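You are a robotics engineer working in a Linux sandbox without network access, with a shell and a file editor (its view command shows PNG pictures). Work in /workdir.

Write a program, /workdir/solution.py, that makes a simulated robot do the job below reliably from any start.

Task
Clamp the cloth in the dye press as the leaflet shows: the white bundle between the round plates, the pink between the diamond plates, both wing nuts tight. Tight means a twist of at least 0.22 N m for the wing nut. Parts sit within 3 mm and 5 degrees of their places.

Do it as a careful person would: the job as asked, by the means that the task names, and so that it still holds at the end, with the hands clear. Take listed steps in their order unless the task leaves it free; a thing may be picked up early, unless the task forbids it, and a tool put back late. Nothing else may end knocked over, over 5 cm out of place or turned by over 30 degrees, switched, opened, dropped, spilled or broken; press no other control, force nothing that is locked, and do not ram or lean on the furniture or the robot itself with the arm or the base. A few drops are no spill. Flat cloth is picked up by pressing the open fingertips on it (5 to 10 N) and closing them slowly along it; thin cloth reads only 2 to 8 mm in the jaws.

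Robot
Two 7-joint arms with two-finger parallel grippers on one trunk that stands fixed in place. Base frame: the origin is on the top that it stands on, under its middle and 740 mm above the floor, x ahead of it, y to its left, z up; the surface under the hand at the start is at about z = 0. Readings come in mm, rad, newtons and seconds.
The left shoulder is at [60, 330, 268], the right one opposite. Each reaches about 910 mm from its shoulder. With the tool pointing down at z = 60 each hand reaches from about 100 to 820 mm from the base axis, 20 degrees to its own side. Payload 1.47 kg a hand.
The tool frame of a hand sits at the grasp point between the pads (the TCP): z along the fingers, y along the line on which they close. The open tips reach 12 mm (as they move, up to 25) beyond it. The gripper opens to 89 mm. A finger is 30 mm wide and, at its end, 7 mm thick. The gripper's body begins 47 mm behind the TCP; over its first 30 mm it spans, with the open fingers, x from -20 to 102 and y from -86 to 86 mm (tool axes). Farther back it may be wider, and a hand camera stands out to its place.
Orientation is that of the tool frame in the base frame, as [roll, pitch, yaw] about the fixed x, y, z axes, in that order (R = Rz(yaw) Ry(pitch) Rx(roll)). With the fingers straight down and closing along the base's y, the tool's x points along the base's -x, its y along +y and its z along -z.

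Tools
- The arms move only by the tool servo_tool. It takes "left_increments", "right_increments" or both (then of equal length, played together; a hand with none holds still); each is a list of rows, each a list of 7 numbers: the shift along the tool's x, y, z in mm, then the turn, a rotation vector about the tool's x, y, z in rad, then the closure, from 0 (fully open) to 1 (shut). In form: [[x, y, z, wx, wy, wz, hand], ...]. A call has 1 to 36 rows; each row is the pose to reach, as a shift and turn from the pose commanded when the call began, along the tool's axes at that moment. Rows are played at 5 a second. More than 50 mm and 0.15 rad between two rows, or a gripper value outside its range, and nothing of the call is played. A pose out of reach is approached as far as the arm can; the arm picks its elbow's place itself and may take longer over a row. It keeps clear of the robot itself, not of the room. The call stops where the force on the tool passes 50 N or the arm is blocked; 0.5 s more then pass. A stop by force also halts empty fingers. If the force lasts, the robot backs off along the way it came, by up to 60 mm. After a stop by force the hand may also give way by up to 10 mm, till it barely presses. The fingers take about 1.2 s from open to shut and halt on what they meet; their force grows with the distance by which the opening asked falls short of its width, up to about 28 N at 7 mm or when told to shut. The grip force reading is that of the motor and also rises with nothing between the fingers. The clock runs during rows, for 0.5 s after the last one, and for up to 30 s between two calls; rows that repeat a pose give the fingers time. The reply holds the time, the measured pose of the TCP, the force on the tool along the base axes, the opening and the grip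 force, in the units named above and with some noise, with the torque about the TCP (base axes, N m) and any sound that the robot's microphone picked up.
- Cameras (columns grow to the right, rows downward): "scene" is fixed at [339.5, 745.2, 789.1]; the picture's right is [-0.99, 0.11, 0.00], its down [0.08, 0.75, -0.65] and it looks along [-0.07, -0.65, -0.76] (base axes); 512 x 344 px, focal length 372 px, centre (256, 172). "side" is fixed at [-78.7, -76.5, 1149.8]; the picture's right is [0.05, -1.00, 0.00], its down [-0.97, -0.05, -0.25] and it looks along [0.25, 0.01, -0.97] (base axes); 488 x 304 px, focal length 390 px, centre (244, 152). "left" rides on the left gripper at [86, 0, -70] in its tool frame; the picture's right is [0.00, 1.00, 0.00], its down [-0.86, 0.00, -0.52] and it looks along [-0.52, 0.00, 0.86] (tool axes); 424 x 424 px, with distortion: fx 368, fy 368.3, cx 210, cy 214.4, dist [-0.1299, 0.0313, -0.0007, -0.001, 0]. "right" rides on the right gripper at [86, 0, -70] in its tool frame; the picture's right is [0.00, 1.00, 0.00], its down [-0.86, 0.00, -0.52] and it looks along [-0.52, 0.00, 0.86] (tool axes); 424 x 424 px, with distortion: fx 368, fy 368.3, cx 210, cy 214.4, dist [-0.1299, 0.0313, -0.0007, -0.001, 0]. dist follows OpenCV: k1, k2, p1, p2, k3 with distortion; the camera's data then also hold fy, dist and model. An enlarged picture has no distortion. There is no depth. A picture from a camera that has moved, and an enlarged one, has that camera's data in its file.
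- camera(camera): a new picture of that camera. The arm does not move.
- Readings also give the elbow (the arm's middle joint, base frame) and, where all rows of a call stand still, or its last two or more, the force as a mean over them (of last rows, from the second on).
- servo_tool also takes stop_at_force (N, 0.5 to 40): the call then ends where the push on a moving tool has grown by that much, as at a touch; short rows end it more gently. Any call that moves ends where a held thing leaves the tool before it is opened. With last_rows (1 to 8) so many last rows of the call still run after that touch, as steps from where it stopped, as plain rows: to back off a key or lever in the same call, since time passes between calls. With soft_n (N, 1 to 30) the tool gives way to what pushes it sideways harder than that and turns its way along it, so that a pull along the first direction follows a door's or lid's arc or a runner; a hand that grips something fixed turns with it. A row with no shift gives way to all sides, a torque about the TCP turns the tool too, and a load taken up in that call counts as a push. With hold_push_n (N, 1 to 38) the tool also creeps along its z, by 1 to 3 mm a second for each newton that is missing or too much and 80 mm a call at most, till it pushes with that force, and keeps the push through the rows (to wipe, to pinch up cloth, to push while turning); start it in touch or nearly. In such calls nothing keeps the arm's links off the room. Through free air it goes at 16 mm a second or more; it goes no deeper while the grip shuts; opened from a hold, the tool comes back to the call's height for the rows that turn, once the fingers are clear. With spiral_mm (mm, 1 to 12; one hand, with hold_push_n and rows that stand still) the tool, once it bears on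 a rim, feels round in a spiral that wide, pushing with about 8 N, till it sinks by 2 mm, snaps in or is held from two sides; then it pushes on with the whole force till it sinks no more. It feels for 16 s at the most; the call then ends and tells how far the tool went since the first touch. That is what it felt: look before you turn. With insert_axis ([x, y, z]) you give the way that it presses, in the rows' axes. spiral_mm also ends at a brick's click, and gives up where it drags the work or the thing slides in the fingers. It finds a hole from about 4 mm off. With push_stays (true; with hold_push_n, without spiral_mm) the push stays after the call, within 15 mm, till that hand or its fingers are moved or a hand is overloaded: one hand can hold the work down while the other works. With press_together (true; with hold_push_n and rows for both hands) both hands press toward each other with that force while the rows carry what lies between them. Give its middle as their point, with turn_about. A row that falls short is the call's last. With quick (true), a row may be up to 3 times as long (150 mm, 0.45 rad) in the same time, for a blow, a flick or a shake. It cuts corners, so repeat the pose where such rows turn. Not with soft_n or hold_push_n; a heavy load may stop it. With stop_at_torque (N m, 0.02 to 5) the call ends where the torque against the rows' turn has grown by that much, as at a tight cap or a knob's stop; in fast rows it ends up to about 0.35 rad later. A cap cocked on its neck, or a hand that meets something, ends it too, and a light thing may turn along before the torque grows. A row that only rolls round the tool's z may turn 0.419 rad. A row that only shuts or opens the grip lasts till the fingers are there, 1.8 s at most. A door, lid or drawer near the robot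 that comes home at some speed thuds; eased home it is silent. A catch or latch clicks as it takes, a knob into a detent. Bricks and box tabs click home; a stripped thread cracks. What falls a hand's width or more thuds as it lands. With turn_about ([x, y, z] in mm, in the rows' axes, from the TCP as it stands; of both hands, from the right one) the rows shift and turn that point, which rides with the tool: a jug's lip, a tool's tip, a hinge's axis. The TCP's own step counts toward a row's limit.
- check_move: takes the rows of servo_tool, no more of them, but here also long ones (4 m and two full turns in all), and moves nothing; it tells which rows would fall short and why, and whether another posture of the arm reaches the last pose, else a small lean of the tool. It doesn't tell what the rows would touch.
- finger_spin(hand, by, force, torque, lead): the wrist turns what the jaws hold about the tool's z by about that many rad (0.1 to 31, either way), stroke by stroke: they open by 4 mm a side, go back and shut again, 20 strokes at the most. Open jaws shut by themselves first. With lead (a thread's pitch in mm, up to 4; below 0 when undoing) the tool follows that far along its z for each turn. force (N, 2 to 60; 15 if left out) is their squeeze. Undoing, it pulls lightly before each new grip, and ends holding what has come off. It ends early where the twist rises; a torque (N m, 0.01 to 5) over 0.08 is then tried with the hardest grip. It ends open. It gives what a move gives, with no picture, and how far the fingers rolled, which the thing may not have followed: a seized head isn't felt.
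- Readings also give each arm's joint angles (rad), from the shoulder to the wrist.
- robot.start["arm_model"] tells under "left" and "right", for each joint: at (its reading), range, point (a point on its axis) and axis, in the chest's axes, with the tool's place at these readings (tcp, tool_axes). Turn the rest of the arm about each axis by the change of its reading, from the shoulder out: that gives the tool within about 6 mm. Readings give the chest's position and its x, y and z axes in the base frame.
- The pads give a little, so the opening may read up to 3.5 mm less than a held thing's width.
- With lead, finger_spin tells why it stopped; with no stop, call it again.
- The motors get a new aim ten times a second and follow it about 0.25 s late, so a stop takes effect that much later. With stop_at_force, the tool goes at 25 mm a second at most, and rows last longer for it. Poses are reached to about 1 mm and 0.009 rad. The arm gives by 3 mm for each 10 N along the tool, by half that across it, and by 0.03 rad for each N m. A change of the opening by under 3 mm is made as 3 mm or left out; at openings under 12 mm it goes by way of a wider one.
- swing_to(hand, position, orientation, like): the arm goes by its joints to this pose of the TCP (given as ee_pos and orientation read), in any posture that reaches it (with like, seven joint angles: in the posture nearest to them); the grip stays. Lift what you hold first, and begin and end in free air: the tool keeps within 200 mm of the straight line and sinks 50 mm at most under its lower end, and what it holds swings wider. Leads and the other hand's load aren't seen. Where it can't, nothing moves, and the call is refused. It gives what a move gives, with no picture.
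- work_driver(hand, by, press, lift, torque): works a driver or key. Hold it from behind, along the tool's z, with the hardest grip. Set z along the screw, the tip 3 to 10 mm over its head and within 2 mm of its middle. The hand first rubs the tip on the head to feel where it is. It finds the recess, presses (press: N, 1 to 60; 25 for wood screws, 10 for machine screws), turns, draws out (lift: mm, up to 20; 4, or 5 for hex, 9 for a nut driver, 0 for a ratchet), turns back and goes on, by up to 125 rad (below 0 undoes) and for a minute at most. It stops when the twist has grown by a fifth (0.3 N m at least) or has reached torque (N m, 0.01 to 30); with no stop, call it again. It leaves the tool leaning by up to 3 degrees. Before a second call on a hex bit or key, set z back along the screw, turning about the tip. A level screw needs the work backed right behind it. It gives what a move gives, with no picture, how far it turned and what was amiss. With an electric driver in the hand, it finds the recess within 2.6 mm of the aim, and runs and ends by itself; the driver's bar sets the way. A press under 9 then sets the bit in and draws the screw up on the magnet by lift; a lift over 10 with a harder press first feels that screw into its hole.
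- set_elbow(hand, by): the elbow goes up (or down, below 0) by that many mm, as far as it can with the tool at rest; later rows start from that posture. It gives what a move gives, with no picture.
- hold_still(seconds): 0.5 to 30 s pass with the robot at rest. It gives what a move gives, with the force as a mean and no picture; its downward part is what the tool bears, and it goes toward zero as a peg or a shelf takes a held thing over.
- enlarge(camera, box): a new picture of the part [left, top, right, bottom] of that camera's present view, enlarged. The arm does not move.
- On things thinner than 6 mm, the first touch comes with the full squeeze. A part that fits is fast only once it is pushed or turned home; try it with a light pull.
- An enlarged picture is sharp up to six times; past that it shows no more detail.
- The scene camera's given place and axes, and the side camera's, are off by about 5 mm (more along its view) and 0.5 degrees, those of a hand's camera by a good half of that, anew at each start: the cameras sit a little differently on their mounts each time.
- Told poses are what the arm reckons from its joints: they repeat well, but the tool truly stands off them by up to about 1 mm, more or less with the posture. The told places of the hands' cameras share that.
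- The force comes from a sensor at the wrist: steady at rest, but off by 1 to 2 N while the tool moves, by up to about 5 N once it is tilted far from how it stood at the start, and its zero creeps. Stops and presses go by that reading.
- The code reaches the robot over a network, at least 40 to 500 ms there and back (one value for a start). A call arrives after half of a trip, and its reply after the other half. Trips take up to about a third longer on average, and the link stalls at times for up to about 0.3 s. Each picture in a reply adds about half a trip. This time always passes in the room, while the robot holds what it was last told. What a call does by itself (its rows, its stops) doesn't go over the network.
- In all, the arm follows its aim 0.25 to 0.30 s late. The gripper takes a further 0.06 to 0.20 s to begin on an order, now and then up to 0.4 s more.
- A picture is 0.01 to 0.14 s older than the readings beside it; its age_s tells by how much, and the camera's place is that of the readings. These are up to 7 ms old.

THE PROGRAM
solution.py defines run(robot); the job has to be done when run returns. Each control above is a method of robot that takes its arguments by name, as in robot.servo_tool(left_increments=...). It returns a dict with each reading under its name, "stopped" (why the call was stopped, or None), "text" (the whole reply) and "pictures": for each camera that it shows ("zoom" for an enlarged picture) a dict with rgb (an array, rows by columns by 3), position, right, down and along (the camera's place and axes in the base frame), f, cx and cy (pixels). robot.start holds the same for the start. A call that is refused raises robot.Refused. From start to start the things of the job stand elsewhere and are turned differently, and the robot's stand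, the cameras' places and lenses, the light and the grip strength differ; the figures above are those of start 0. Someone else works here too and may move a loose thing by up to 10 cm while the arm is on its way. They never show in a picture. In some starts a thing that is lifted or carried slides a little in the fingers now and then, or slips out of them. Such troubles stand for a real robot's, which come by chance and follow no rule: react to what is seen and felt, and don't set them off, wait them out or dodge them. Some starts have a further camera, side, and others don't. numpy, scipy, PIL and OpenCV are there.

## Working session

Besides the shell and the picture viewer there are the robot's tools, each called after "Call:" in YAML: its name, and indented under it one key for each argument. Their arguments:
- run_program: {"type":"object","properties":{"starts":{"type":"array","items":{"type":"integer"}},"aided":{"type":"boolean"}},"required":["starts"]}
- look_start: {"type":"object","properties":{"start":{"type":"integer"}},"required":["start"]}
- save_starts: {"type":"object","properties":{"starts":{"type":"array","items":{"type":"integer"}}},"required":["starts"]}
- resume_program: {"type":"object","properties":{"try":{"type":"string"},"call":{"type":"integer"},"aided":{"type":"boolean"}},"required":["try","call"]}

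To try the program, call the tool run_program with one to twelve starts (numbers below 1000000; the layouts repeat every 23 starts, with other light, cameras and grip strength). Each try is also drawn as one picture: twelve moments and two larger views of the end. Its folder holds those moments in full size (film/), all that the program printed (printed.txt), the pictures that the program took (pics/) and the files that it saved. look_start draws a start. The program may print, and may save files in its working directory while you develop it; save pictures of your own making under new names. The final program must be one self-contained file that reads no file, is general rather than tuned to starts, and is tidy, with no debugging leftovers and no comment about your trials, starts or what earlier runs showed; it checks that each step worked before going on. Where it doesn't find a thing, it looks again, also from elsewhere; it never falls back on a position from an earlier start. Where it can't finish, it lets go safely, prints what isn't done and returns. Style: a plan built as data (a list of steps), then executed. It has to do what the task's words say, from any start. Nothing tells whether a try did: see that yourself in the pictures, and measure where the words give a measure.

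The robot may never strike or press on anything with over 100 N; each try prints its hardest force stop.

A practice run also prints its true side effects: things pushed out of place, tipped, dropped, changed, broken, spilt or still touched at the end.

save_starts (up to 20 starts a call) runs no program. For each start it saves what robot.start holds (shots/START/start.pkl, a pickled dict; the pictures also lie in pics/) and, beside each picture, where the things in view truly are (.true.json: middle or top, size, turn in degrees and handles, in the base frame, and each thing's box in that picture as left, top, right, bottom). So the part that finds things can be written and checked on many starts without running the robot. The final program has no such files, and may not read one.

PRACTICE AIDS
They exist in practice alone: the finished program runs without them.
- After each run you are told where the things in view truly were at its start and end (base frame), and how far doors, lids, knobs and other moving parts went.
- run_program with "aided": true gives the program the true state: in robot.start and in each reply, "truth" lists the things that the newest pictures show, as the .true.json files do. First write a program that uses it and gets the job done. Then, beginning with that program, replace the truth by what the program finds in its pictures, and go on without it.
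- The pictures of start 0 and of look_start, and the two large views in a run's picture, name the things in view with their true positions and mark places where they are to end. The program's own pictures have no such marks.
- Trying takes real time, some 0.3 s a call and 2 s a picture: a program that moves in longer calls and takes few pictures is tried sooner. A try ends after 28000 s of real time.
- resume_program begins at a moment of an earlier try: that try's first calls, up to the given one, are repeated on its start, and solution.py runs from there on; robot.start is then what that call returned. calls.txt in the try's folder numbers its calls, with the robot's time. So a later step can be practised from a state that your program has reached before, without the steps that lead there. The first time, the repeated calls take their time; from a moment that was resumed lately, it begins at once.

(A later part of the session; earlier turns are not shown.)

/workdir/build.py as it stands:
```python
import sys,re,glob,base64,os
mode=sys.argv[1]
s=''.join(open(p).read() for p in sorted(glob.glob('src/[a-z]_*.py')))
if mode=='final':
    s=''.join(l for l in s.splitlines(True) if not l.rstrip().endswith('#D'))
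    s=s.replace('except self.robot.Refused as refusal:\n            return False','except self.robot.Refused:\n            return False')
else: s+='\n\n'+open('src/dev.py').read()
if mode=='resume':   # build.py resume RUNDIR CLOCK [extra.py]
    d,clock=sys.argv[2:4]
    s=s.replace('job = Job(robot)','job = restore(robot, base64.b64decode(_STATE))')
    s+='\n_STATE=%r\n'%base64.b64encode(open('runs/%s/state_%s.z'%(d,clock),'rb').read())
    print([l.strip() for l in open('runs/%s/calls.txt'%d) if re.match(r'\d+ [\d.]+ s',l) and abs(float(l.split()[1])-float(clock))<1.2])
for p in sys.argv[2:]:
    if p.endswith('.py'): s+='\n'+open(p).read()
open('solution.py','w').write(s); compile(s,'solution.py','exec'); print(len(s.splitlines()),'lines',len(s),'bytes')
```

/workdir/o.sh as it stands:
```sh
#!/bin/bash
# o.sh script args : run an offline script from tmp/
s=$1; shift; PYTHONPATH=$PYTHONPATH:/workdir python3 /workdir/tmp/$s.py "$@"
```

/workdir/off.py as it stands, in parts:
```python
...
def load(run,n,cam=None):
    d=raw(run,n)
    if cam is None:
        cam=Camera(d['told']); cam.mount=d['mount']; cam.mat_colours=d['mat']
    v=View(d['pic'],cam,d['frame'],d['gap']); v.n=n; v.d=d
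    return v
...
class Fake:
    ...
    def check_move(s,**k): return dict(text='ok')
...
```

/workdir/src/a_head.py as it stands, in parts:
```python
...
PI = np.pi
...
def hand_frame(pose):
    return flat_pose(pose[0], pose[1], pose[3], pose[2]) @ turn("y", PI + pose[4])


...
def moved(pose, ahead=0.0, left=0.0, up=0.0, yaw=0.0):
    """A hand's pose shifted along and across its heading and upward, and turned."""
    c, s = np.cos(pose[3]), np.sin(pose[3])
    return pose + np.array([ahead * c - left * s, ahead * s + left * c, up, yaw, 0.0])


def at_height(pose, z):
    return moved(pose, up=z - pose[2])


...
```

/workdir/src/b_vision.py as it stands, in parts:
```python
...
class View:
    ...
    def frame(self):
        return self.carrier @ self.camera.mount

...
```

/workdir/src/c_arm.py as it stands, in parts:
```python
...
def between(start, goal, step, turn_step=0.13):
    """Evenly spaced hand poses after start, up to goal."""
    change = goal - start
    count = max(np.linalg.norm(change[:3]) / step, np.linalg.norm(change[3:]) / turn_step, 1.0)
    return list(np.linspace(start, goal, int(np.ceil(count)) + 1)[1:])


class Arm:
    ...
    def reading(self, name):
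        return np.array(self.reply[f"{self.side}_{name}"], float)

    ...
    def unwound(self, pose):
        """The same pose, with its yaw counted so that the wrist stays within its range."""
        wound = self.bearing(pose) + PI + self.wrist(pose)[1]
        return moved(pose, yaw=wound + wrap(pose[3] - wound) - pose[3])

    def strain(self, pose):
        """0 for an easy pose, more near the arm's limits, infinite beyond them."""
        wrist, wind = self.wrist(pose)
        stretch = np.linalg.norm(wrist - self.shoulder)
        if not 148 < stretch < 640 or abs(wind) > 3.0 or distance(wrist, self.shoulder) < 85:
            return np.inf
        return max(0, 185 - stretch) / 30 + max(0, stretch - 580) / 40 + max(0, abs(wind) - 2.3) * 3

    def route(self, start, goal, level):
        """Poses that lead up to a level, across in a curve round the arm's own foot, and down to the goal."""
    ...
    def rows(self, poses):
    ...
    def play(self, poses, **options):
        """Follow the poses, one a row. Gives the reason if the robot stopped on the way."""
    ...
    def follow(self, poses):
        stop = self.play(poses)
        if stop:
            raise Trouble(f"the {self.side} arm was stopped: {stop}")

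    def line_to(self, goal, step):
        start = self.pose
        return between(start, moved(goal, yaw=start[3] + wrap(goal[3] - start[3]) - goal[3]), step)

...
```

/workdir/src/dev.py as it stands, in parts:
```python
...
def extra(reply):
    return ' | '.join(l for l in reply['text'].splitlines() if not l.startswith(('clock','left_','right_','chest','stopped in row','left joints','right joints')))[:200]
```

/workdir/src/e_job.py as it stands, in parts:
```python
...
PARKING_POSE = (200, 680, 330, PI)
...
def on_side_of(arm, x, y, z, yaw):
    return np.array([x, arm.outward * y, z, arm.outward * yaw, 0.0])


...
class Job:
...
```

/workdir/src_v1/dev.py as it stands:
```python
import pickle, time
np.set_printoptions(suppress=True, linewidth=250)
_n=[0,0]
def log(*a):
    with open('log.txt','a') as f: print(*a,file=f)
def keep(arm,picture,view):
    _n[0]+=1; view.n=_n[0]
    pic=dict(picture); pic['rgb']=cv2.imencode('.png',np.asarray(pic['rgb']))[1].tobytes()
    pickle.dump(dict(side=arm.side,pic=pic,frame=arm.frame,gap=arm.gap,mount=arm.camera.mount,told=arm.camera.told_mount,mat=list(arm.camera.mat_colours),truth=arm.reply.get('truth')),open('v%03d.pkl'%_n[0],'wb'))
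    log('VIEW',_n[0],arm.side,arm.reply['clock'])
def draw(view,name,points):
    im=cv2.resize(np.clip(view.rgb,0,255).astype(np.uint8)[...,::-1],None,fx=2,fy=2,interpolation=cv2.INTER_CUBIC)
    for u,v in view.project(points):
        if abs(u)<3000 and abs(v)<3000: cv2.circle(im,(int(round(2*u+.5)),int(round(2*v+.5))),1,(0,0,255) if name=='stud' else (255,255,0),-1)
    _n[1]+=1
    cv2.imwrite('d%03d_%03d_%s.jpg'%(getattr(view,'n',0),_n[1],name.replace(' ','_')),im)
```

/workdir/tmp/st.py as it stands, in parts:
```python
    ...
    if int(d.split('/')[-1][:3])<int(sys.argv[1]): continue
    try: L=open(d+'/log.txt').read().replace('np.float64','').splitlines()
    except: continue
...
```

View /workdir/my/r.png

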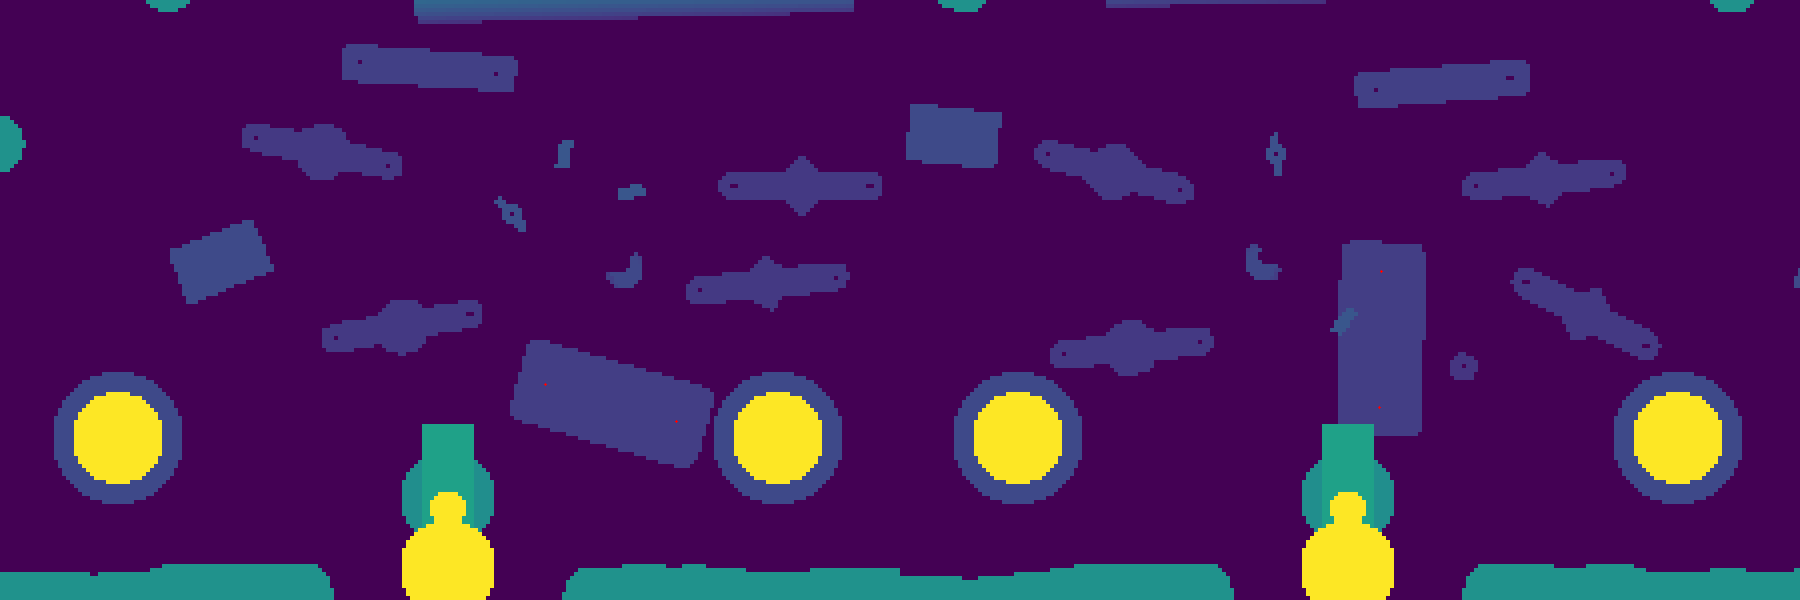

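```bash
cd /workdir; grep SURVEY runs/016_start23/log.txt | sed 's/np.float64//g'; python3 - <<'E'
import json,glob
for s in (23,18):
  d={}
  for f in glob.glob('/workdir/shots/%d/pics/*.true.json'%s):
    for t in json.load(open(f))['things']: d[t['name']+str(t['centre'])]=(t['yaw'],t['tilt'])
  print(d)
E
sed -n '/STEP find/,$p' runs/016_start18/log.txt | cut -c1-260 | head -30; grep 'seen washer' runs/016_start23/log.txt; ./o.sh m2 b.png 4 16,23,4 16,23,9 16,18,9 16,18,10
```

```text
SURVEY [('round plate', [326.0, 234.0, 4.0], (0.95)), ('round plate', [150.0, 216.0, 5.0], (0.75)), ('white bundle', [362.0, 394.0, 9.0], (0.95)), ('diamond plate', [318.0, -196.0, 5.0], (0.93)), ('diamond plate', [184.0, -238.0, 4.0], (0.92)), ('pink bundle', [241.0, -492.0, 9.0], (0.94)), ('clamp bar', [414.0, -94.0, 6.0], (0.9)), ('washer', [130.0, -115.0, 4.0], (0.9)), ('washer', [177.0, 4.0, 12.0], (0.85)), ('wing nut', [233.0, 89.0, 8.0], (0.94)), ('wing nut', [343.0, 72.0, 10.0], (0.92))]
{'dye press base[158.0, -34.0, 59.0]': (-1.0, 0), 'round plate[160.0, 230.0, 5.0]': (-86.0, 0), 'white cloth bundle[367.0, 402.0, 9.0]': (84.0, 0), 'round plate[325.0, 234.0, 5.0]': (-106.0, 0), 'diamond plate[183.0, -239.0, 5.0]': (-118.0, 0), 'pink cloth bundle[241.0, -487.0, 9.0]': (155.0, 0), 'diamond plate[318.0, -196.0, 5.0]': (-84.0, 0), 'clamp bar[414.0, -95.0, 6.0]': (95.0, 0), 'thick washer[387.0, -259.0, 4.0]': (-83.0, 0), 'thick washer[130.0, -115.0, 4.0]': (117.0, 0), 'wing nut[345.0, 73.0, 10.0]': (13.0, 0), 'wing nut[233.0, 87.0, 8.0]': (45.0, 90), 'leaflet[595.0, 24.0, 133.0]': (-89.0, 0), 'sealed dye tub[515.0, -380.0, 42.0]': (-74.0, 0), 'sealed dye tub[515.0, 380.0, 42.0]': (-101.0, 0), 'sealed dye tub[355.0, -550.0, 42.0]': (-83.0, 0)}
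{'dye press base[94.0, -163.0, 59.0]': (74.0, 0), 'round plate[172.0, 45.0, 5.0]': (-80.0, 0), 'white cloth bundle[236.0, 228.0, 9.0]': (-68.0, 0), 'round plate[346.0, 126.0, 5.0]': (-102.0, 0), 'diamond plate[214.0, -320.0, 5.0]': (-84.0, 0), 'pink cloth bundle[280.0, -508.0, 9.0]': (-51.0, 0), 'diamond plate[312.0, -353.0, 5.0]': (-90.0, 0), 'clamp bar[430.0, 18.0, 6.0]': (86.0, 0), 'thick washer[339.0, -120.0, 4.0]': (48.0, 0), 'thick washer[304.0, -183.0, 4.0]': (167.0, 0), 'wing nut[225.0, -180.0, 8.0]': (128.0, 90), 'wing nut[283.0, -64.0, 10.0]': (40.0, 0), 'sealed dye tub[515.0, -480.0, 42.0]': (-74.0, 0), 'sealed dye tub[355.0, -650.0, 42.0]': (-83.0, 0), 'leaflet[578.0, -184.0, 133.0]': (-90.0, 0), 'sealed dye tub[605.0, -650.0, 42.0]': (-65.0, 0)}
STEP find the press and room to work round it 0 100.2 16 14:40:19
check right [ 200.   -680.    330.      3.14    0.  ] every row is in reach
  play r 109.7 27 [ 200.   -680.    330.      3.14    0.  ] err [-0.3 -0.8  0.5] F [-0.2 -0.4  0.4] M [ 0.06 -0.03 -0.02] gap 88.7 q7 -0.841   
check left [  84.52 -163.33  200.      3.14    0.  ] left hand would fall short: row 23, 24 (row 23: the arm would meet the other arm; short by 15.0 mm and 0.0 rad; no clear posture reaches the last pose
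check left [  67.02 -151.94  200.      2.75    0.  ] left hand would fall short: row 23, 24 (row 23: the arm would meet the other arm; short by 12.0 mm and 0.0 rad; no clear posture reaches the last pose
check left [  85.28 -167.16  200.      3.53    0.  ] left hand would fall short: row 26 (row 26: the arm would meet the other arm; short by 29.0 mm and 0.017 rad; no clear posture reaches the last pose f
check left [  59.41 -148.79  240.      2.75    0.  ] left hand would fall short: row 23, 24 (row 23: the arm would meet the other arm; short by 15.0 mm and 0.0 rad; no clear posture reaches the last pose
check left [ 124.52 -163.33  280.      3.14    0.  ] left hand would fall short: row 23 (row 23: the arm would meet the other arm; short by 8.0 mm and 0.0 rad; no clear posture reaches the last pose from
check left [  87.45 -170.4   200.      3.93    0.  ] left hand would fall short: row 26 (row 26: the arm would meet the other arm; short by 35.0 mm and 0.017 rad; no clear posture reaches the last pose f
check left [  90.69 -154.09  200.      1.96    0.  ] left hand would fall short: row 24 (row 24: the arm would meet the other arm; short by 18.0 mm and 0.017 rad; no clear posture reaches the last pose f
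check left [ 144.52 -163.33  320.      3.14    0.  ] every row is in reach
  play l 119.3 23 [ 144.52 -163.33  320.      3.14    0.  ] err [ 0.7 -0.5  0.4] F [ 0.3  0.2 -0.2] M [-0.03  0.05  0.01] gap 88.7 q7 1.557   
VIEW 11 left 120.8
stud [0.3  0.05 0.  ] 0.76
stud [0.15 0.05 0.  ] 0.79
PRESS left 94.74 -163.28 73.83 135.96
check left [ 100.04 -145.03  168.      4.43    0.  ] left hand would fall short: row 7, 8, 9, 10, 11, 12, 13, 14, 15, 16 (row 7: the arm would meet the other arm; short by 10.0 mm and 0.087 rad; no clear
TROUBLE the press can't be slid to where there is room
STEP find the press and room to work round it 1 120.8 17 14:40:38
  play l 123.2 1 [ 144.52 -163.33  320.      3.14   -0.  ] err [ 0.6 -0.2  0.2] F [ 0.3  0.2 -0.1] M [-0.02  0.05  0.01] gap 88.7 q7 1.555   
STEP find the press and room to work round it 0 123.2 17 14:40:39
check left [  84.74 -163.28  200.      3.14    0.  ] left hand would fall short: row 2, 3, 4 (row 2: the arm would meet the other arm; short by 35.0 mm and 0.0 rad; no clear posture reaches the last pose
check left [  85.51 -167.11  200.      3.53    0.  ] left hand would fall short: row 2, 3, 4 (row 2: the arm would meet the other arm; short by 29.0 mm and 0.087 rad; no clear posture reaches the last po
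check left [  67.25 -151.89  200.      2.75    0.  ] left hand would fall short: row 1, 2, 3, 4 (row 1: the arm would meet the other arm; short by 9.0 mm and 0.017 rad; no clear posture reaches the last 
check left [ 103.98 -167.11  240.      2.75    0.  ] left hand would fall short: row 2, 3, 4 (row 2: the arm would meet the other arm; short by 20.0 mm and 0.087 rad; no clear posture reaches the last po
check left [  87.67 -170.35  200.      3.93    0.  ] left hand would fall short: row 5, 6, 7, 8, 9 (row 5: the arm would meet the other arm; short by 12.0 mm and 0.07 rad; no clear posture reaches the la
check left [  66.74 -163.28  280.      3.14    0.  ] left hand would fall short: row 2, 3, 4 (row 2: the arm would meet the other arm; short by 21.0 mm and 0.0 rad; no clear posture reaches the last pose
check left [ 122.46 -151.8   280.      3.53    0.  ] every row is in reach
  play l 128.4 4 [ 122.46 -151.8   280.      3.53    0.  ] err [0.5 0.1 0.4] F [0.2 0.2 0. ] M [-0.02  0.03  0.  ] gap 88.7 q7 1.902   
VIEW 12 left 129.8
seen washer [ 439.1 -659.7   12. ] 32.2 False 0.68
seen washer [ 130.5 -115.3    4. ] -2.1 True 0.95
seen washer [ 387.4 -258.3    4. ] 1.2 True 0.88
seen washer [ 130.1 -115.2    4. ] 25.2 True 0.93
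seen washer [176.5   3.7  12. ] 142.8 False 0.9
seen washer [ 386.8 -258.8    4. ] 0.9 True 0.86
```

View /workdir/my/b.png

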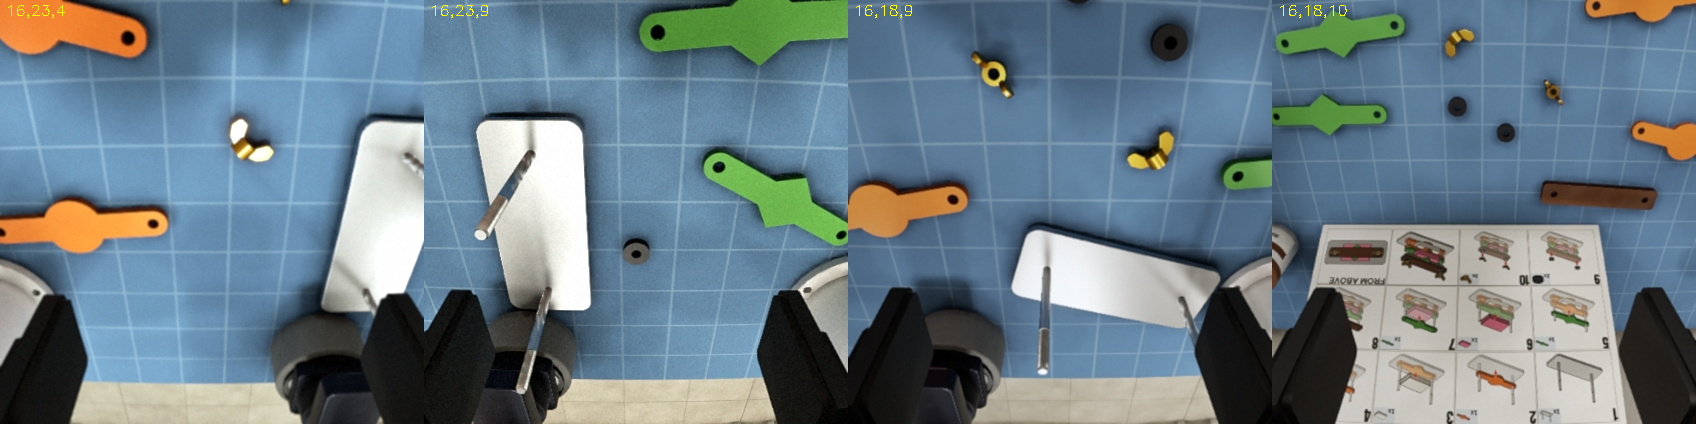

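```bash
cd /workdir; cat > tmp/x3.py <<'E'
def run(robot):
    global log
    job=Job(robot); L,R=job.arms; out=log; log=lambda *a:None
    R.follow(R.route(R.pose,on_side_of(R,330,440,400,0.8),400)); 
    L.opening=52; L.follow(L.route(L.pose,np.array([220,-60,330,PI,0.]),400))
    def ok(arm,p):
        p=arm.unwound(np.array(p,float))
        a=robot.check_move(**{arm.side+'_increments':arm.rows(between(arm.pose,at_height(p,250),80,0.5)+[p])})['text']
        return '.' if 'fall short' not in a else 'O' if 'other arm' in a else 's' if 'meet' in a else 'x'
    for park in ((200,680,330,PI),(300,760,300,PI),(400,720,300,PI)):
        R.follow(R.route(R.pose,on_side_of(R,*park),330)); out('PARK',park,R.reading('elbow'),R.reading('joint angles'))
        for ang in (90,60,30):
            for r in (110,125,140,155,170):
                x,y=60+r*np.cos(np.radians(ang)),-330+r*np.sin(np.radians(ang))
                out(ang,r,''.join(ok(L,[x,y,130,yaw,0]) for yaw in np.arange(0,2*PI,PI/6)))
    for x,y in ((90,-32),(110,-32),(130,-32),(110,0),(130,0),(100,-70),(60,-110)):
        out(x,y,''.join(ok(L,[x,y,130,yaw,0]) for yaw in np.arange(0,2*PI,PI/6)))
E
python3 build.py dev tmp/x3.py
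```

```text
1962 lines 98352 bytes
```

Call:
run_program:
  starts: [18]
  aided: true

```text
start 18: the program ran to its end; ended at 291 s after 630 calls; force stops 0; side effects: none; picture: runs/018_start18/film.png
truly, at the start (base frame, mm): dye press base middle [94.0, -163.0, 59.0], turned 74.0 degrees; round plate middle [172.0, 45.0, 5.0], turned -80.0 degrees; white cloth bundle middle [236.0, 228.0, 9.0], turned -68.0 degrees; round plate middle [346.0, 126.0, 5.0], turned -102.0 degrees; diamond plate middle [214.0, -320.0, 5.0], turned -84.0 degrees; pink cloth bundle middle [280.0, -508.0, 9.0], turned -51.0 degrees; diamond plate middle [312.0, -353.0, 5.0], turned -90.0 degrees; clamp bar middle [430.0, 18.0, 6.0], turned 86.0 degrees; thick washer middle [339.0, -120.0, 4.0], turned 48.0 degrees; thick washer middle [304.0, -183.0, 4.0], turned 167.0 degrees; wing nut middle [225.0, -180.0, 8.0], turned 128.0 degrees; wing nut middle [283.0, -64.0, 10.0], turned 40.0 degrees; sealed dye tub middle [515.0, -480.0, 42.0], turned -74.0 degrees; sealed dye tub middle [355.0, -650.0, 42.0], turned -83.0 degrees; leaflet middle [578.0, -184.0, 133.0], turned -90.0 degrees; sealed dye tub middle [605.0, -650.0, 42.0], turned -65.0 degrees
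truly, at the end (base frame, mm): dye press base middle [94.0, -163.0, 59.0], turned 74.0 degrees; round plate middle [172.0, 45.0, 5.0], turned -80.0 degrees; white cloth bundle middle [236.0, 228.0, 9.0], turned -68.0 degrees; round plate middle [346.0, 126.0, 5.0], turned -102.0 degrees; diamond plate middle [214.0, -320.0, 5.0], turned -84.0 degrees; pink cloth bundle middle [280.0, -508.0, 9.0], turned -51.0 degrees; diamond plate middle [312.0, -353.0, 5.0], turned -90.0 degrees; clamp bar middle [430.0, 18.0, 6.0], turned 86.0 degrees; thick washer middle [339.0, -120.0, 4.0], turned 48.0 degrees; thick washer middle [304.0, -183.0, 4.0], turned 167.0 degrees; wing nut middle [225.0, -180.0, 8.0], turned 128.0 degrees; wing nut middle [283.0, -64.0, 10.0], turned 40.0 degrees; sealed dye tub middle [355.0, -650.0, 42.0], turned -83.0 degrees; sealed dye tub middle [605.0, -650.0, 42.0], turned -65.0 degrees; sealed dye tub middle [515.0, -480.0, 42.0], turned -74.0 degrees; leaflet middle [578.0, -184.0, 133.0], turned -90.0 degrees
```

```bash
cd /workdir; cat runs/018_start18/log.txt
```

```text
PARK (200, 680, 330, 3.141592653589793) [ -19.3 -314.   555. ] [-0.534 -0.412 -0.532  2.087 -0.204  1.417 -0.997]
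90 110 OOOOOOOOOOOO
90 125 OOOOOOOOOOOO
90 140 OOOOOOOOOOOO
90 155 OOOOOOOOOOOO
90 170 OOOOOOOOOOOO
60 110 OOOOOOOOOOOO
60 125 OOOOOOOOOOOO
60 140 OOOOOOOOOOOO
60 155 OOOOOOOOOOOO
60 170 OOOOOOOOOOOO
30 110 OOOOOOOOOOOO
30 125 OOOOOOOOOOOO
30 140 OOOOOOOOOOOO
30 155 OOOOOOOOOOOO
30 170 OOOOO.OO.OOO
PARK (300, 760, 300, 3.141592653589793) [  98.9 -383.9  557.9] [-0.475  0.056 -0.604  1.78   0.035  1.318 -1.089]
90 110 OOOOOOOOOOOO
90 125 OOOOOOOOOOOO
90 140 OOOOOOOOOOOO
90 155 OOOOOOOOOOOO
90 170 OOOOOOOO.OOO
60 110 OOOOOOOOOOOO
60 125 OOOOOOOOOOOO
60 140 OOOOOOOOOOOO
60 155 OOOOOOOOOOOO
60 170 OOOOOOOOOOOO
30 110 OOOOOOOOOOOO
30 125 OOOOOOOOOOOO
30 140 OOOOOOOOOOOO
30 155 OOOOOOOOOOOO
30 170 OOOOOOOOOOOO
PARK (400, 720, 300, 3.141592653589793) [ 133.1 -387.   551. ] [-0.382  0.148 -0.513  1.676  0.077  1.339 -0.909]
90 110 OOOOOOOOOOOO
90 125 OOOOOOOOOOOO
90 140 OOOOOOOOOOOO
90 155 OOOOOOOOOOOO
90 170 OOOOOOOOOOOO
60 110 OOOOOOOOOOOO
60 125 OOOOOOOOOOOO
60 140 OOOOOOOOOOOO
60 155 OOOOOOOOOOOO
60 170 OOOOOOOOOOOO
30 110 OOOOOOOOOOOO
30 125 OOOOOOOOOOOO
30 140 OOOOOOOOOOOO
30 155 OOOOOOOOOOOO
30 170 OOOOOOOOOOOO
90 -32 ............
110 -32 ............
130 -32 ............
110 0 ............
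130 0 ............
100 -70 ............
60 -110 ...OO.......
```

```bash
cd /workdir; cat > tmp/x3.py <<'E'
def run(robot):
    global log
    job=Job(robot); L,R=job.arms; out=log; log=lambda *a:None
    R.follow(R.route(R.pose,on_side_of(R,330,440,400,0.8),400)); 
    L.opening=52; L.follow(L.route(L.pose,np.array([250,0,300,PI,0.]),400))
    def ok(arm,p):
        p=arm.unwound(np.array(p,float))
        a=robot.check_move(**{arm.side+'_increments':arm.rows(between(arm.pose,at_height(p,168),150,0.9)+[p])})['text']
        return '.' if 'fall short' not in a else 'O' if 'other arm' in a else 's' if 'meet' in a else 'x'
    for park in ((200,680,330,PI),(130,780,300,PI)):
        R.follow(R.route(R.pose,on_side_of(R,*park),330)); out('PARK',park,R.reading('elbow'))
        for ang in (90,45,0):
            for r in (160,180,200,220):
                x,y=60+r*np.cos(np.radians(ang)),-330+r*np.sin(np.radians(ang))
                out(ang,r,''.join(ok(L,[x,y,130,yaw,0]) for yaw in np.arange(0,2*PI,PI/4)))
    L.follow(L.route(L.pose,on_side_of(L,*PARKING_POSE),330))
    R.opening=52; R.follow(R.route(R.pose,np.array([250,-100,300,PI,0.]),330))
    for ang in (90,45):
        for r in (140,155,170,185,200):
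            x,y=60+r*np.cos(np.radians(ang)),-330+r*np.sin(np.radians(ang))
            out(ang,r,''.join(ok(R,[x,y,130,yaw,0]) for yaw in np.arange(0,2*PI,PI/4)),round(R.strain(np.array([x,y,130,PI+np.radians(ang),0])),2))
E
python3 build.py dev tmp/x3.py; python3 - <<'E'
import json,glob,numpy as np
for s in range(23):
  for f in glob.glob('/workdir/shots/%d/pics/*.true.json'%s):
    b=[t for t in json.load(open(f))['things'] if 'base' in t['name']]
    if b: break
  c=np.array(b[0]['centre'][:2]); a=np.radians(b[0]['yaw']); st=c+np.outer([-68,0,68],[np.cos(a),np.sin(a)])
  print(s,c,b[0]['yaw'],'L',np.round(np.linalg.norm(st-[60,330],axis=1)),'R',np.round(np.linalg.norm(st-[60,-330],axis=1)),'post',np.round(np.linalg.norm(st,axis=1).min()))
E
```

```text
1966 lines 98567 bytes
0 [158. -34.] -1.0 L [364. 377. 401.] R [299. 312. 338.] post 96.0
1 [219.   7.] -96.0 L [305. 360. 419.] R [437. 373. 309.] post 219.0
2 [209.  91.] -82.0 L [221. 282. 345.] R [508. 447. 388.] post 220.0
3 [216.   1.] -98.0 L [310. 364. 423.] R [431. 366. 302.] post 216.0
4 [173. -23.] -146.0 L [358. 371. 395.] R [384. 327. 275.] post 132.0
5 [227.   0.] -90.0 L [311. 370. 432.] R [432. 370. 311.] post 227.0
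6 [186. -50.] -91.0 L [337. 400. 465.] R [371. 307. 246.] post 188.0
7 [222. 207.] 94.0 L [253. 203. 167.] R [498. 561. 625.] post 266.0
8 [156.  68.] -72.0 L [211. 279. 347.] R [469. 409. 353.] post 170.0
9 [145.  10.] 114.0 L [398. 331. 264.] R [300. 350. 406.] post 138.0
10 [ 178. -147.] -176.0 L [508. 491. 484.] R [264. 218. 185.] post 188.0
11 [159.  69.] 7.0 L [271. 279. 303.] R [392. 411. 440.] post 110.0
12 [211. -13.] -75.0 L [308. 375. 442.] R [405. 351. 303.] post 200.0
13 [173.  36.] -80.0 L [249. 315. 382.] R [445. 383. 324.] post 177.0
14 [223.   7.] -89.0 L [302. 362. 424.] R [436. 374. 315.] post 223.0
15 [187.  77.] 86.0 L [343. 283. 227.] R [361. 426. 493.] post 182.0
16 [170. -14.] -61.0 L [295. 361. 428.] R [383. 335. 294.] post 144.0
17 [170.  -7.] -89.0 L [290. 354. 420.] R [406. 341. 278.] post 170.0
18 [  94. -163.] 74.0 L [559. 494. 431.] R [103. 170. 238.] post 149.0
19 [ 234. -192.] -88.0 L [485. 550. 616.] R [268. 222. 190.] post 263.0
20 [189.  87.] -99.0 L [225. 275. 332.] R [504. 436. 369.] post 179.0
21 [196. -84.] -100.0 L [377. 436. 497.] R [346. 281. 218.] post 209.0
22 [404. 180.] 97.0 L [414. 375. 346.] R [566. 615. 668.] post 427.0
```

Call:
run_program:
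  starts: [18]
  aided: true

```text
start 18: the program ran to its end; ended at 151 s after 279 calls; force stops 0; side effects: none; picture: runs/019_start18/film.png
truly, at the start (base frame, mm): dye press base middle [94.0, -163.0, 59.0], turned 74.0 degrees; round plate middle [172.0, 45.0, 5.0], turned -80.0 degrees; white cloth bundle middle [236.0, 228.0, 9.0], turned -68.0 degrees; round plate middle [346.0, 126.0, 5.0], turned -102.0 degrees; diamond plate middle [214.0, -320.0, 5.0], turned -84.0 degrees; pink cloth bundle middle [280.0, -508.0, 9.0], turned -51.0 degrees; diamond plate middle [312.0, -353.0, 5.0], turned -90.0 degrees; clamp bar middle [430.0, 18.0, 6.0], turned 86.0 degrees; thick washer middle [339.0, -120.0, 4.0], turned 48.0 degrees; thick washer middle [304.0, -183.0, 4.0], turned 167.0 degrees; wing nut middle [225.0, -180.0, 8.0], turned 128.0 degrees; wing nut middle [283.0, -64.0, 10.0], turned 40.0 degrees; sealed dye tub middle [515.0, -480.0, 42.0], turned -74.0 degrees; sealed dye tub middle [355.0, -650.0, 42.0], turned -83.0 degrees; leaflet middle [578.0, -184.0, 133.0], turned -90.0 degrees; sealed dye tub middle [605.0, -650.0, 42.0], turned -65.0 degrees
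truly, at the end (base frame, mm): dye press base middle [94.0, -163.0, 59.0], turned 74.0 degrees; round plate middle [172.0, 45.0, 5.0], turned -80.0 degrees; white cloth bundle middle [236.0, 228.0, 9.0], turned -68.0 degrees; round plate middle [346.0, 126.0, 5.0], turned -102.0 degrees; diamond plate middle [214.0, -320.0, 5.0], turned -84.0 degrees; pink cloth bundle middle [280.0, -508.0, 9.0], turned -51.0 degrees; diamond plate middle [312.0, -353.0, 5.0], turned -90.0 degrees; clamp bar middle [430.0, 18.0, 6.0], turned 86.0 degrees; thick washer middle [339.0, -120.0, 4.0], turned 48.0 degrees; thick washer middle [304.0, -183.0, 4.0], turned 167.0 degrees; wing nut middle [225.0, -180.0, 8.0], turned 128.0 degrees; wing nut middle [283.0, -64.0, 10.0], turned 40.0 degrees; leaflet middle [578.0, -184.0, 133.0], turned -90.0 degrees
```

```bash
cd /workdir; cat runs/019_start18/log.txt
```

```text
PARK (200, 680, 330, 3.141592653589793) [ -19.  -315.   554.9]
90 160 OOOOOOOO
90 180 OOOOOOxO
90 200 .OOO....
90 220 ..O.....
45 160 OOOOOOOO
45 180 OOOOOOOO
45 200 OO......
45 220 .O......
0 160 OO....OO
0 180 O......O
0 200 .......O
0 220 ........
PARK (130, 780, 300, 3.141592653589793) [  42.1 -363.9  563. ]
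90 160 OOOOOOOO
90 180 .OOO....
90 200 .OOO....
90 220 ..O.....
45 160 OOOOOOOO
45 180 OOOOOOOO
45 200 OO......
45 220 .O......
0 160 OO....OO
0 180 O......O
0 200 .......O
0 220 ........
90 140 s.s.s... inf
90 155 ..s..... inf
90 170 ..s..... inf
90 185 ........ 1.03
90 200 ........ 0.66
45 140 .s.s...s inf
45 155 .s...... inf
45 170 .s...... inf
45 185 ........ 1.03
45 200 ........ 0.66
```

```bash
cd /workdir; cat > tmp/x3.py <<'E'
def run(robot):
    global log
    job=Job(robot); L,R=job.arms; out=log; log=lambda *a:None
    for A,ang,r in ((R,45,145),(L,-79,145),(L,-79,132)):
        O=A.other; O.follow(O.route(O.pose,on_side_of(O,130,780,300,PI),330))
        a=np.radians(ang); xy=A.shoulder[:2]+r*np.array([np.cos(a),np.sin(a)])
        A.opening=52
        def go(poses,name):
            s=A.play(poses); out(name,A.side,np.round(A.pose,2),np.round(A.frame[:3,3]-hand_frame(poses[-1])[:3,3],1),np.round(A.reading('joint angles'),2),A.reading('elbow'),A.reply['clock'],s,extra(A.reply))
        p=np.array([*xy,168,a+PI+PI/2,0])
        go(A.route(A.pose,p,200),'arrive'); go(A.line_to(at_height(p,122),10),'down')
        for k in range(2):
            for i in range(4): go(between(A.pose,moved(A.pose,yaw=-PI/4),1,0.28),'turn')
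            go(between(A.pose,moved(A.pose,yaw=PI),1,0.4),'back')
        go(A.line_to(p,10),'up')
        go(A.route(A.pose,on_side_of(A,330,200,168,PI),200),'away')
E
python3 build.py dev tmp/x3.py
```

```text
1961 lines 98204 bytes
```

Call:
run_program:
  starts: [18]
  aided: true

```text
start 18: the program ran to its end; ended at 123 s after 53 calls; force stops 0; side effects: none; picture: runs/020_start18/film.png
truly, at the start (base frame, mm): dye press base middle [94.0, -163.0, 59.0], turned 74.0 degrees; round plate middle [172.0, 45.0, 5.0], turned -80.0 degrees; white cloth bundle middle [236.0, 228.0, 9.0], turned -68.0 degrees; round plate middle [346.0, 126.0, 5.0], turned -102.0 degrees; diamond plate middle [214.0, -320.0, 5.0], turned -84.0 degrees; pink cloth bundle middle [280.0, -508.0, 9.0], turned -51.0 degrees; diamond plate middle [312.0, -353.0, 5.0], turned -90.0 degrees; clamp bar middle [430.0, 18.0, 6.0], turned 86.0 degrees; thick washer middle [339.0, -120.0, 4.0], turned 48.0 degrees; thick washer middle [304.0, -183.0, 4.0], turned 167.0 degrees; wing nut middle [225.0, -180.0, 8.0], turned 128.0 degrees; wing nut middle [283.0, -64.0, 10.0], turned 40.0 degrees; sealed dye tub middle [515.0, -480.0, 42.0], turned -74.0 degrees; sealed dye tub middle [355.0, -650.0, 42.0], turned -83.0 degrees; leaflet middle [578.0, -184.0, 133.0], turned -90.0 degrees; sealed dye tub middle [605.0, -650.0, 42.0], turned -65.0 degrees
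truly, at the end (base frame, mm): dye press base middle [94.0, -163.0, 59.0], turned 74.0 degrees; round plate middle [172.0, 45.0, 5.0], turned -80.0 degrees; white cloth bundle middle [236.0, 228.0, 9.0], turned -68.0 degrees; round plate middle [346.0, 126.0, 5.0], turned -102.0 degrees; diamond plate middle [214.0, -320.0, 5.0], turned -84.0 degrees; pink cloth bundle middle [280.0, -508.0, 9.0], turned -51.0 degrees; diamond plate middle [312.0, -353.0, 5.0], turned -90.0 degrees; clamp bar middle [430.0, 18.0, 6.0], turned 86.0 degrees; thick washer middle [339.0, -120.0, 4.0], turned 48.0 degrees; thick washer middle [304.0, -183.0, 4.0], turned 167.0 degrees; wing nut middle [225.0, -180.0, 8.0], turned 128.0 degrees; wing nut middle [283.0, -64.0, 10.0], turned 40.0 degrees; sealed dye tub middle [355.0, -650.0, 42.0], turned -83.0 degrees
```

```bash
cd /workdir; cat runs/020_start18/log.txt | tr -s ' '; python3 -c "
import pickle; d=pickle.load(open('/workdir/shots/0/start.pkl','rb'))['arm_model']['left']; print([j['range'] for j in d['joints']] if 'joints' in d else d)"
```

```text
arrive right [ 162.53 -227.47 168. 5.5 -0. ] [-0.1 0.1 0.2] [ 0.89 -1.39 -0.1 3.06 -0.09 1.48 -1.48] [-110.8 -551.1 371. ] 17.6 None 
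down right [ 162.53 -227.47 122. 5.5 -0. ] [-0.5 -0.4 -0.3] [ 1.33 -1.6 -0.66 3.16 -0.65 1.59 -1.02] [ 21.1 -623. 299.8] 19.5 None 
turn right [ 162.53 -227.47 122. 4.71 -0. ] [-0.7 -0.4 -0.4] [ 1.29 -1.57 -0.62 3.16 -0.61 1.56 -0.27] [ 8.1 -619.9 311. ] 21.1 None 
turn right [ 162.53 -227.47 122. 3.93 -0. ] [-0. -0. 0.3] [ 1.29 -1.57 -0.62 3.16 -0.62 1.56 0.52] [ 9.2 -620. 310.1] 22.6 None 
turn right [ 162.53 -227.47 122. 3.14 -0. ] [-0. -0. 0.1] [ 1.29 -1.57 -0.61 3.16 -0.61 1.55 1.3 ] [ 7. -620.2 311. ] 24.2 None 
turn right [ 162.53 -227.47 122. 2.36 -0. ] [-0. -0. 0.1] [ 1.3 -1.58 -0.62 3.16 -0.62 1.56 2.09] [ 9. -620.9 308.1] 25.8 None 
back right [ 162.53 -227.47 122. 5.5 -0. ] [-0.6 -0. -0.2] [ 1.59 -1.81 -0.84 3.12 -0.84 1.82 -0.79] [ 103.8 -621.7 233.2] 28.3 None 
turn right [ 162.53 -227.47 122. 4.71 -0. ] [-0.2 -0.2 -0.4] [ 1.43 -1.67 -0.74 3.14 -0.74 1.67 -0.14] [ 52.9 -627. 278.9] 30.0 None 
turn right [ 162.53 -227.47 122. 3.93 -0. ] [-0.4 -0.2 0. ] [ 1.3 -1.57 -0.62 3.16 -0.62 1.56 0.53] [ 10.8 -621. 310.2] 31.6 None 
turn right [ 162.53 -227.47 122. 3.14 -0. ] [-0.3 -0. 0.1] [ 1.3 -1.57 -0.62 3.16 -0.62 1.56 1.31] [ 9. -620.1 309.9] 33.1 None 
turn right [ 162.53 -227.47 122. 2.36 -0. ] [-0.2 -0.1 -0.2] [ 1.29 -1.57 -0.62 3.16 -0.61 1.56 2.09] [ 8. -620. 310.] 34.7 None 
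back right [ 162.53 -227.47 122. 5.5 -0. ] [-0.2 0.5 0. ] [ 1.59 -1.8 -0.85 3.12 -0.84 1.82 -0.79] [ 104.1 -621.9 235. ] 37.3 None 
up right [ 162.53 -227.47 168. 5.5 -0. ] [-0.7 0.3 0.5] [ 1.72 -1.73 -0.65 2.99 -0.67 1.85 -0.73] [ 135. -617.8 263. ] 39.2 None 
away right [ 330. -200. 168. 3.14 -0. ] [ 0. 0.2 -0.4] [ 0.03 -0.56 0.41 2.7 0.26 0.99 0.24] [ -56.1 -313.1 541.9] 45.8 None 
arrive left [135.3 210.6 208.9 3.32 -0. ] [47.6 22.9 40.9] [ 0.26 -1.53 0.44 2.91 0.44 1.75 0.54] [-227.1 385. 326. ] 58.0 it fell short 
down left [100.3 193.4 143.1 3.32 -0. ] [12.6 5.7 21.1] [ 0.7 -1.6 0.57 3.1 0.57 1.63 0.9 ] [-183. 498.2 305. ] 63.1 it fell short 
turn left [100.3 193.4 143.1 2.54 -0. ] [-0.4 -0.1 0.4] [ 0.9 -1.51 0.41 3.12 0.4 1.52 0.3 ] [-137. 544.1 334. ] 64.7 None 
turn left [100.3 193.4 143.1 1.75 -0. ] [-0.1 0. -0.1] [ 1.09 -1.46 0.22 3.14 0.22 1.46 -0.3 ] [-83.1 576.9 353.1] 66.4 None 
turn left [100.3 193.4 143.1 0.97 -0. ] [ 0.1 -0.2 0.6] [ 1.26 -1.43 0.03 3.14 0.02 1.44 -0.91] [-26.1 598.9 359.9] 68.0 None 
turn left [100.3 193.4 143.1 0.18 -0. ] [-0.3 0. 0.2] [ 2.17 -1.8 -0.74 3.07 -0.75 1.86 -0.85] [253.9 553.9 238. ] 70.3 None 
back left [100. 193.7 143.3 3.18 0. ] [-0.3 0.3 0.2] [ 1.49 -1.46 -0.22 3.14 -0.22 1.47 1.53] [ 49. 616. 350.1] 74.8 it fell short 
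turn left [100. 193.7 143.3 2.4 0. ] [ 0.6 -0.2 0.7] [ 1.67 -1.52 -0.41 3.12 -0.41 1.53 0.92] [111. 616. 332.] 76.4 None 
turn left [100. 193.7 143.3 1.61 0. ] [ 0.5 -0.2 -0.1] [ 1.86 -1.61 -0.57 3.1 -0.57 1.64 0.31] [172.1 603.9 301.1] 78.0 None 
turn left [100. 193.7 143.3 0.83 0. ] [ 0.4 -0.6 0.3] [ 2.05 -1.73 -0.7 3.08 -0.7 1.77 -0.3 ] [228.1 576. 261. ] 79.5 None 
turn left [100. 193.7 143.3 0.04 0. ] [-0.1 0. 0.5] [ 2.2 -1.84 -0.76 3.06 -0.77 1.89 -0.97] [261.2 546. 228. ] 81.2 None 
back left [100. 193.7 143.3 3.18 0. ] [-0.4 -0.1 -0.1] [ 1.49 -1.46 -0.21 3.14 -0.22 1.46 1.53] [ 49. 615. 352.1] 83.8 None 
up left [ 87.67 187.66 168. 3.33 -0. ] [-0.3 -0.7 0.5] [ 1.52 -1.4 -0.12 3.06 -0.12 1.48 1.7 ] [ 52. 610.1 369. ] 85.3 None 
away left [330. 200. 168. 3.14 -0. ] [0.7 0.3 0.2] [ 1.4 -0.82 -0.88 2.66 -0.66 1.17 1. ] [ 68. 525.1 491.9] 88.3 None 
arrive left [106.3 200.5 199.6 3.32 -0. ] [21.1 0.1 31.6] [ 0.97 -1.43 0.17 2.97 0.18 1.6 1.18] [-108.1 558. 361. ] 95.2 it fell short 
down left [ 99.7 201.2 174.2 3.32 -0. ] [14.5 0.8 52.2] [ 1. -1.49 0.21 3.05 0.22 1.58 1.2 ] [-104.9 566.1 344.2] 98.9 it fell short 
turn left [ 99.7 201.2 174.2 2.53 -0. ] [-0.2 -0.8 0.2] [ 1.24 -1.45 0.03 3.05 0.03 1.54 0.63] [-34.9 598. 354.9] 100.4 None 
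turn left [ 99.7 201.2 174.2 1.75 -0. ] [-0.1 -0.6 -0.1] [ 1.46 -1.46 -0.15 3.05 -0.15 1.56 0.06] [ 36.9 615. 351. ] 102.0 None 
turn left [ 99.7 201.2 174.2 0.96 -0. ] [-0.4 -0.6 0.1] [ 1.7 -1.52 -0.33 3.04 -0.33 1.62 -0.51] [112.9 615. 334.1] 103.5 None 
turn left [ 99.7 201.2 174.2 0.18 -0. ] [-0.2 -0.9 -0.2] [ 1.8 -1.55 -0.39 3.03 -0.4 1.65 -1.2 ] [146.2 610.1 323.2] 105.4 None 
back left [ 99.7 201.2 174.2 3.32 -0. ] [-0.8 -0.7 -0.2] [ 0.9 -1.5 0.3 3.04 0.3 1.6 1.12] [-131. 547. 338.2] 108.0 None 
turn left [ 99.7 201.2 174.2 2.53 -0. ] [-1. -0.6 0.1] [ 1.14 -1.46 0.12 3.05 0.12 1.55 0.54] [-65. 586. 352.9] 109.6 None 
turn left [ 99.7 201.2 174.2 1.75 -0. ] [-0.7 -0.6 0.1] [ 1.36 -1.45 -0.07 3.05 -0.07 1.54 -0.04] [ 4.8 609. 355.2] 111.2 None 
turn left [ 99.7 201.2 174.2 0.96 -0. ] [-0.3 -0.3 -0.4] [ 1.59 -1.49 -0.25 3.05 -0.25 1.58 -0.61] [ 77.9 617. 343.1] 112.7 None 
turn left [ 99.7 201.2 174.2 0.18 -0. ] [-0.6 -0.4 0.1] [ 1.8 -1.55 -0.4 3.03 -0.4 1.66 -1.2 ] [146.9 608.9 323.1] 114.3 None 
back left [ 99.7 201.2 174.2 3.32 -0. ] [-0.3 -1. -0.2] [ 0.9 -1.5 0.3 3.04 0.3 1.6 1.12] [-131.9 546.1 339.9] 116.8 None 
up left [ 96.4 200.1 173. 3.32 0. ] [11.2 -0.3 5. ] [ 0.91 -1.51 0.31 3.05 0.3 1.61 1.12] [-130. 549.1 337.1] 119.9 it fell short 
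away left [ 96.2 200.5 192.3 3.32 0.01] [-233.8 0.5 24.3] [ 0.92 -1.48 0.26 2.99 0.26 1.63 1.14] [-123.9 550.7 343.9] 123.0 it fell short 
{'at': [0.68504, -0.24068, -0.2447, 2.16944, -0.06196, 1.20637, -2.67245], 'range': [[-3.05433, 3.05433], [-2.02458, 2.05949], [-3.05433, 3.05433], [-0.05236, 3.15905], [-3.05433, 3.05433], [-1.65806, 3.10669], [-3.05433, 3.05433]], 'point': [[60.0, 330.0, 0.0], [60.0, 330.0, 0.0], [5.9, 374.2, 284.6], [52.3, 352.7, 296.7], [364.5, 199.9, 247.0], [364.5, 199.9, 247.0], [432.3, 165.5, 150.0]], 'axis': [[0.0, 0.0, -1.0], [0.6327, 0.7744, 0.0], [0.1846, -0.1508, -0.9712], [0.4316, 0.9002, -0.0578], [-0.8334, 0.4224, 0.3563], [0.4521, 0.892, 0.0001], [-0.0002, 0.0, 1.0]], 'slides': [False, False, False, False, False, False, False], 'tcp': [432.3, 165.5, 0.2], 'tool_axes': [[-1.0, 0.0, -0.0002], [0.0, 1.0, 0.0], [0.0002, 0.0, -1.0]]}
```

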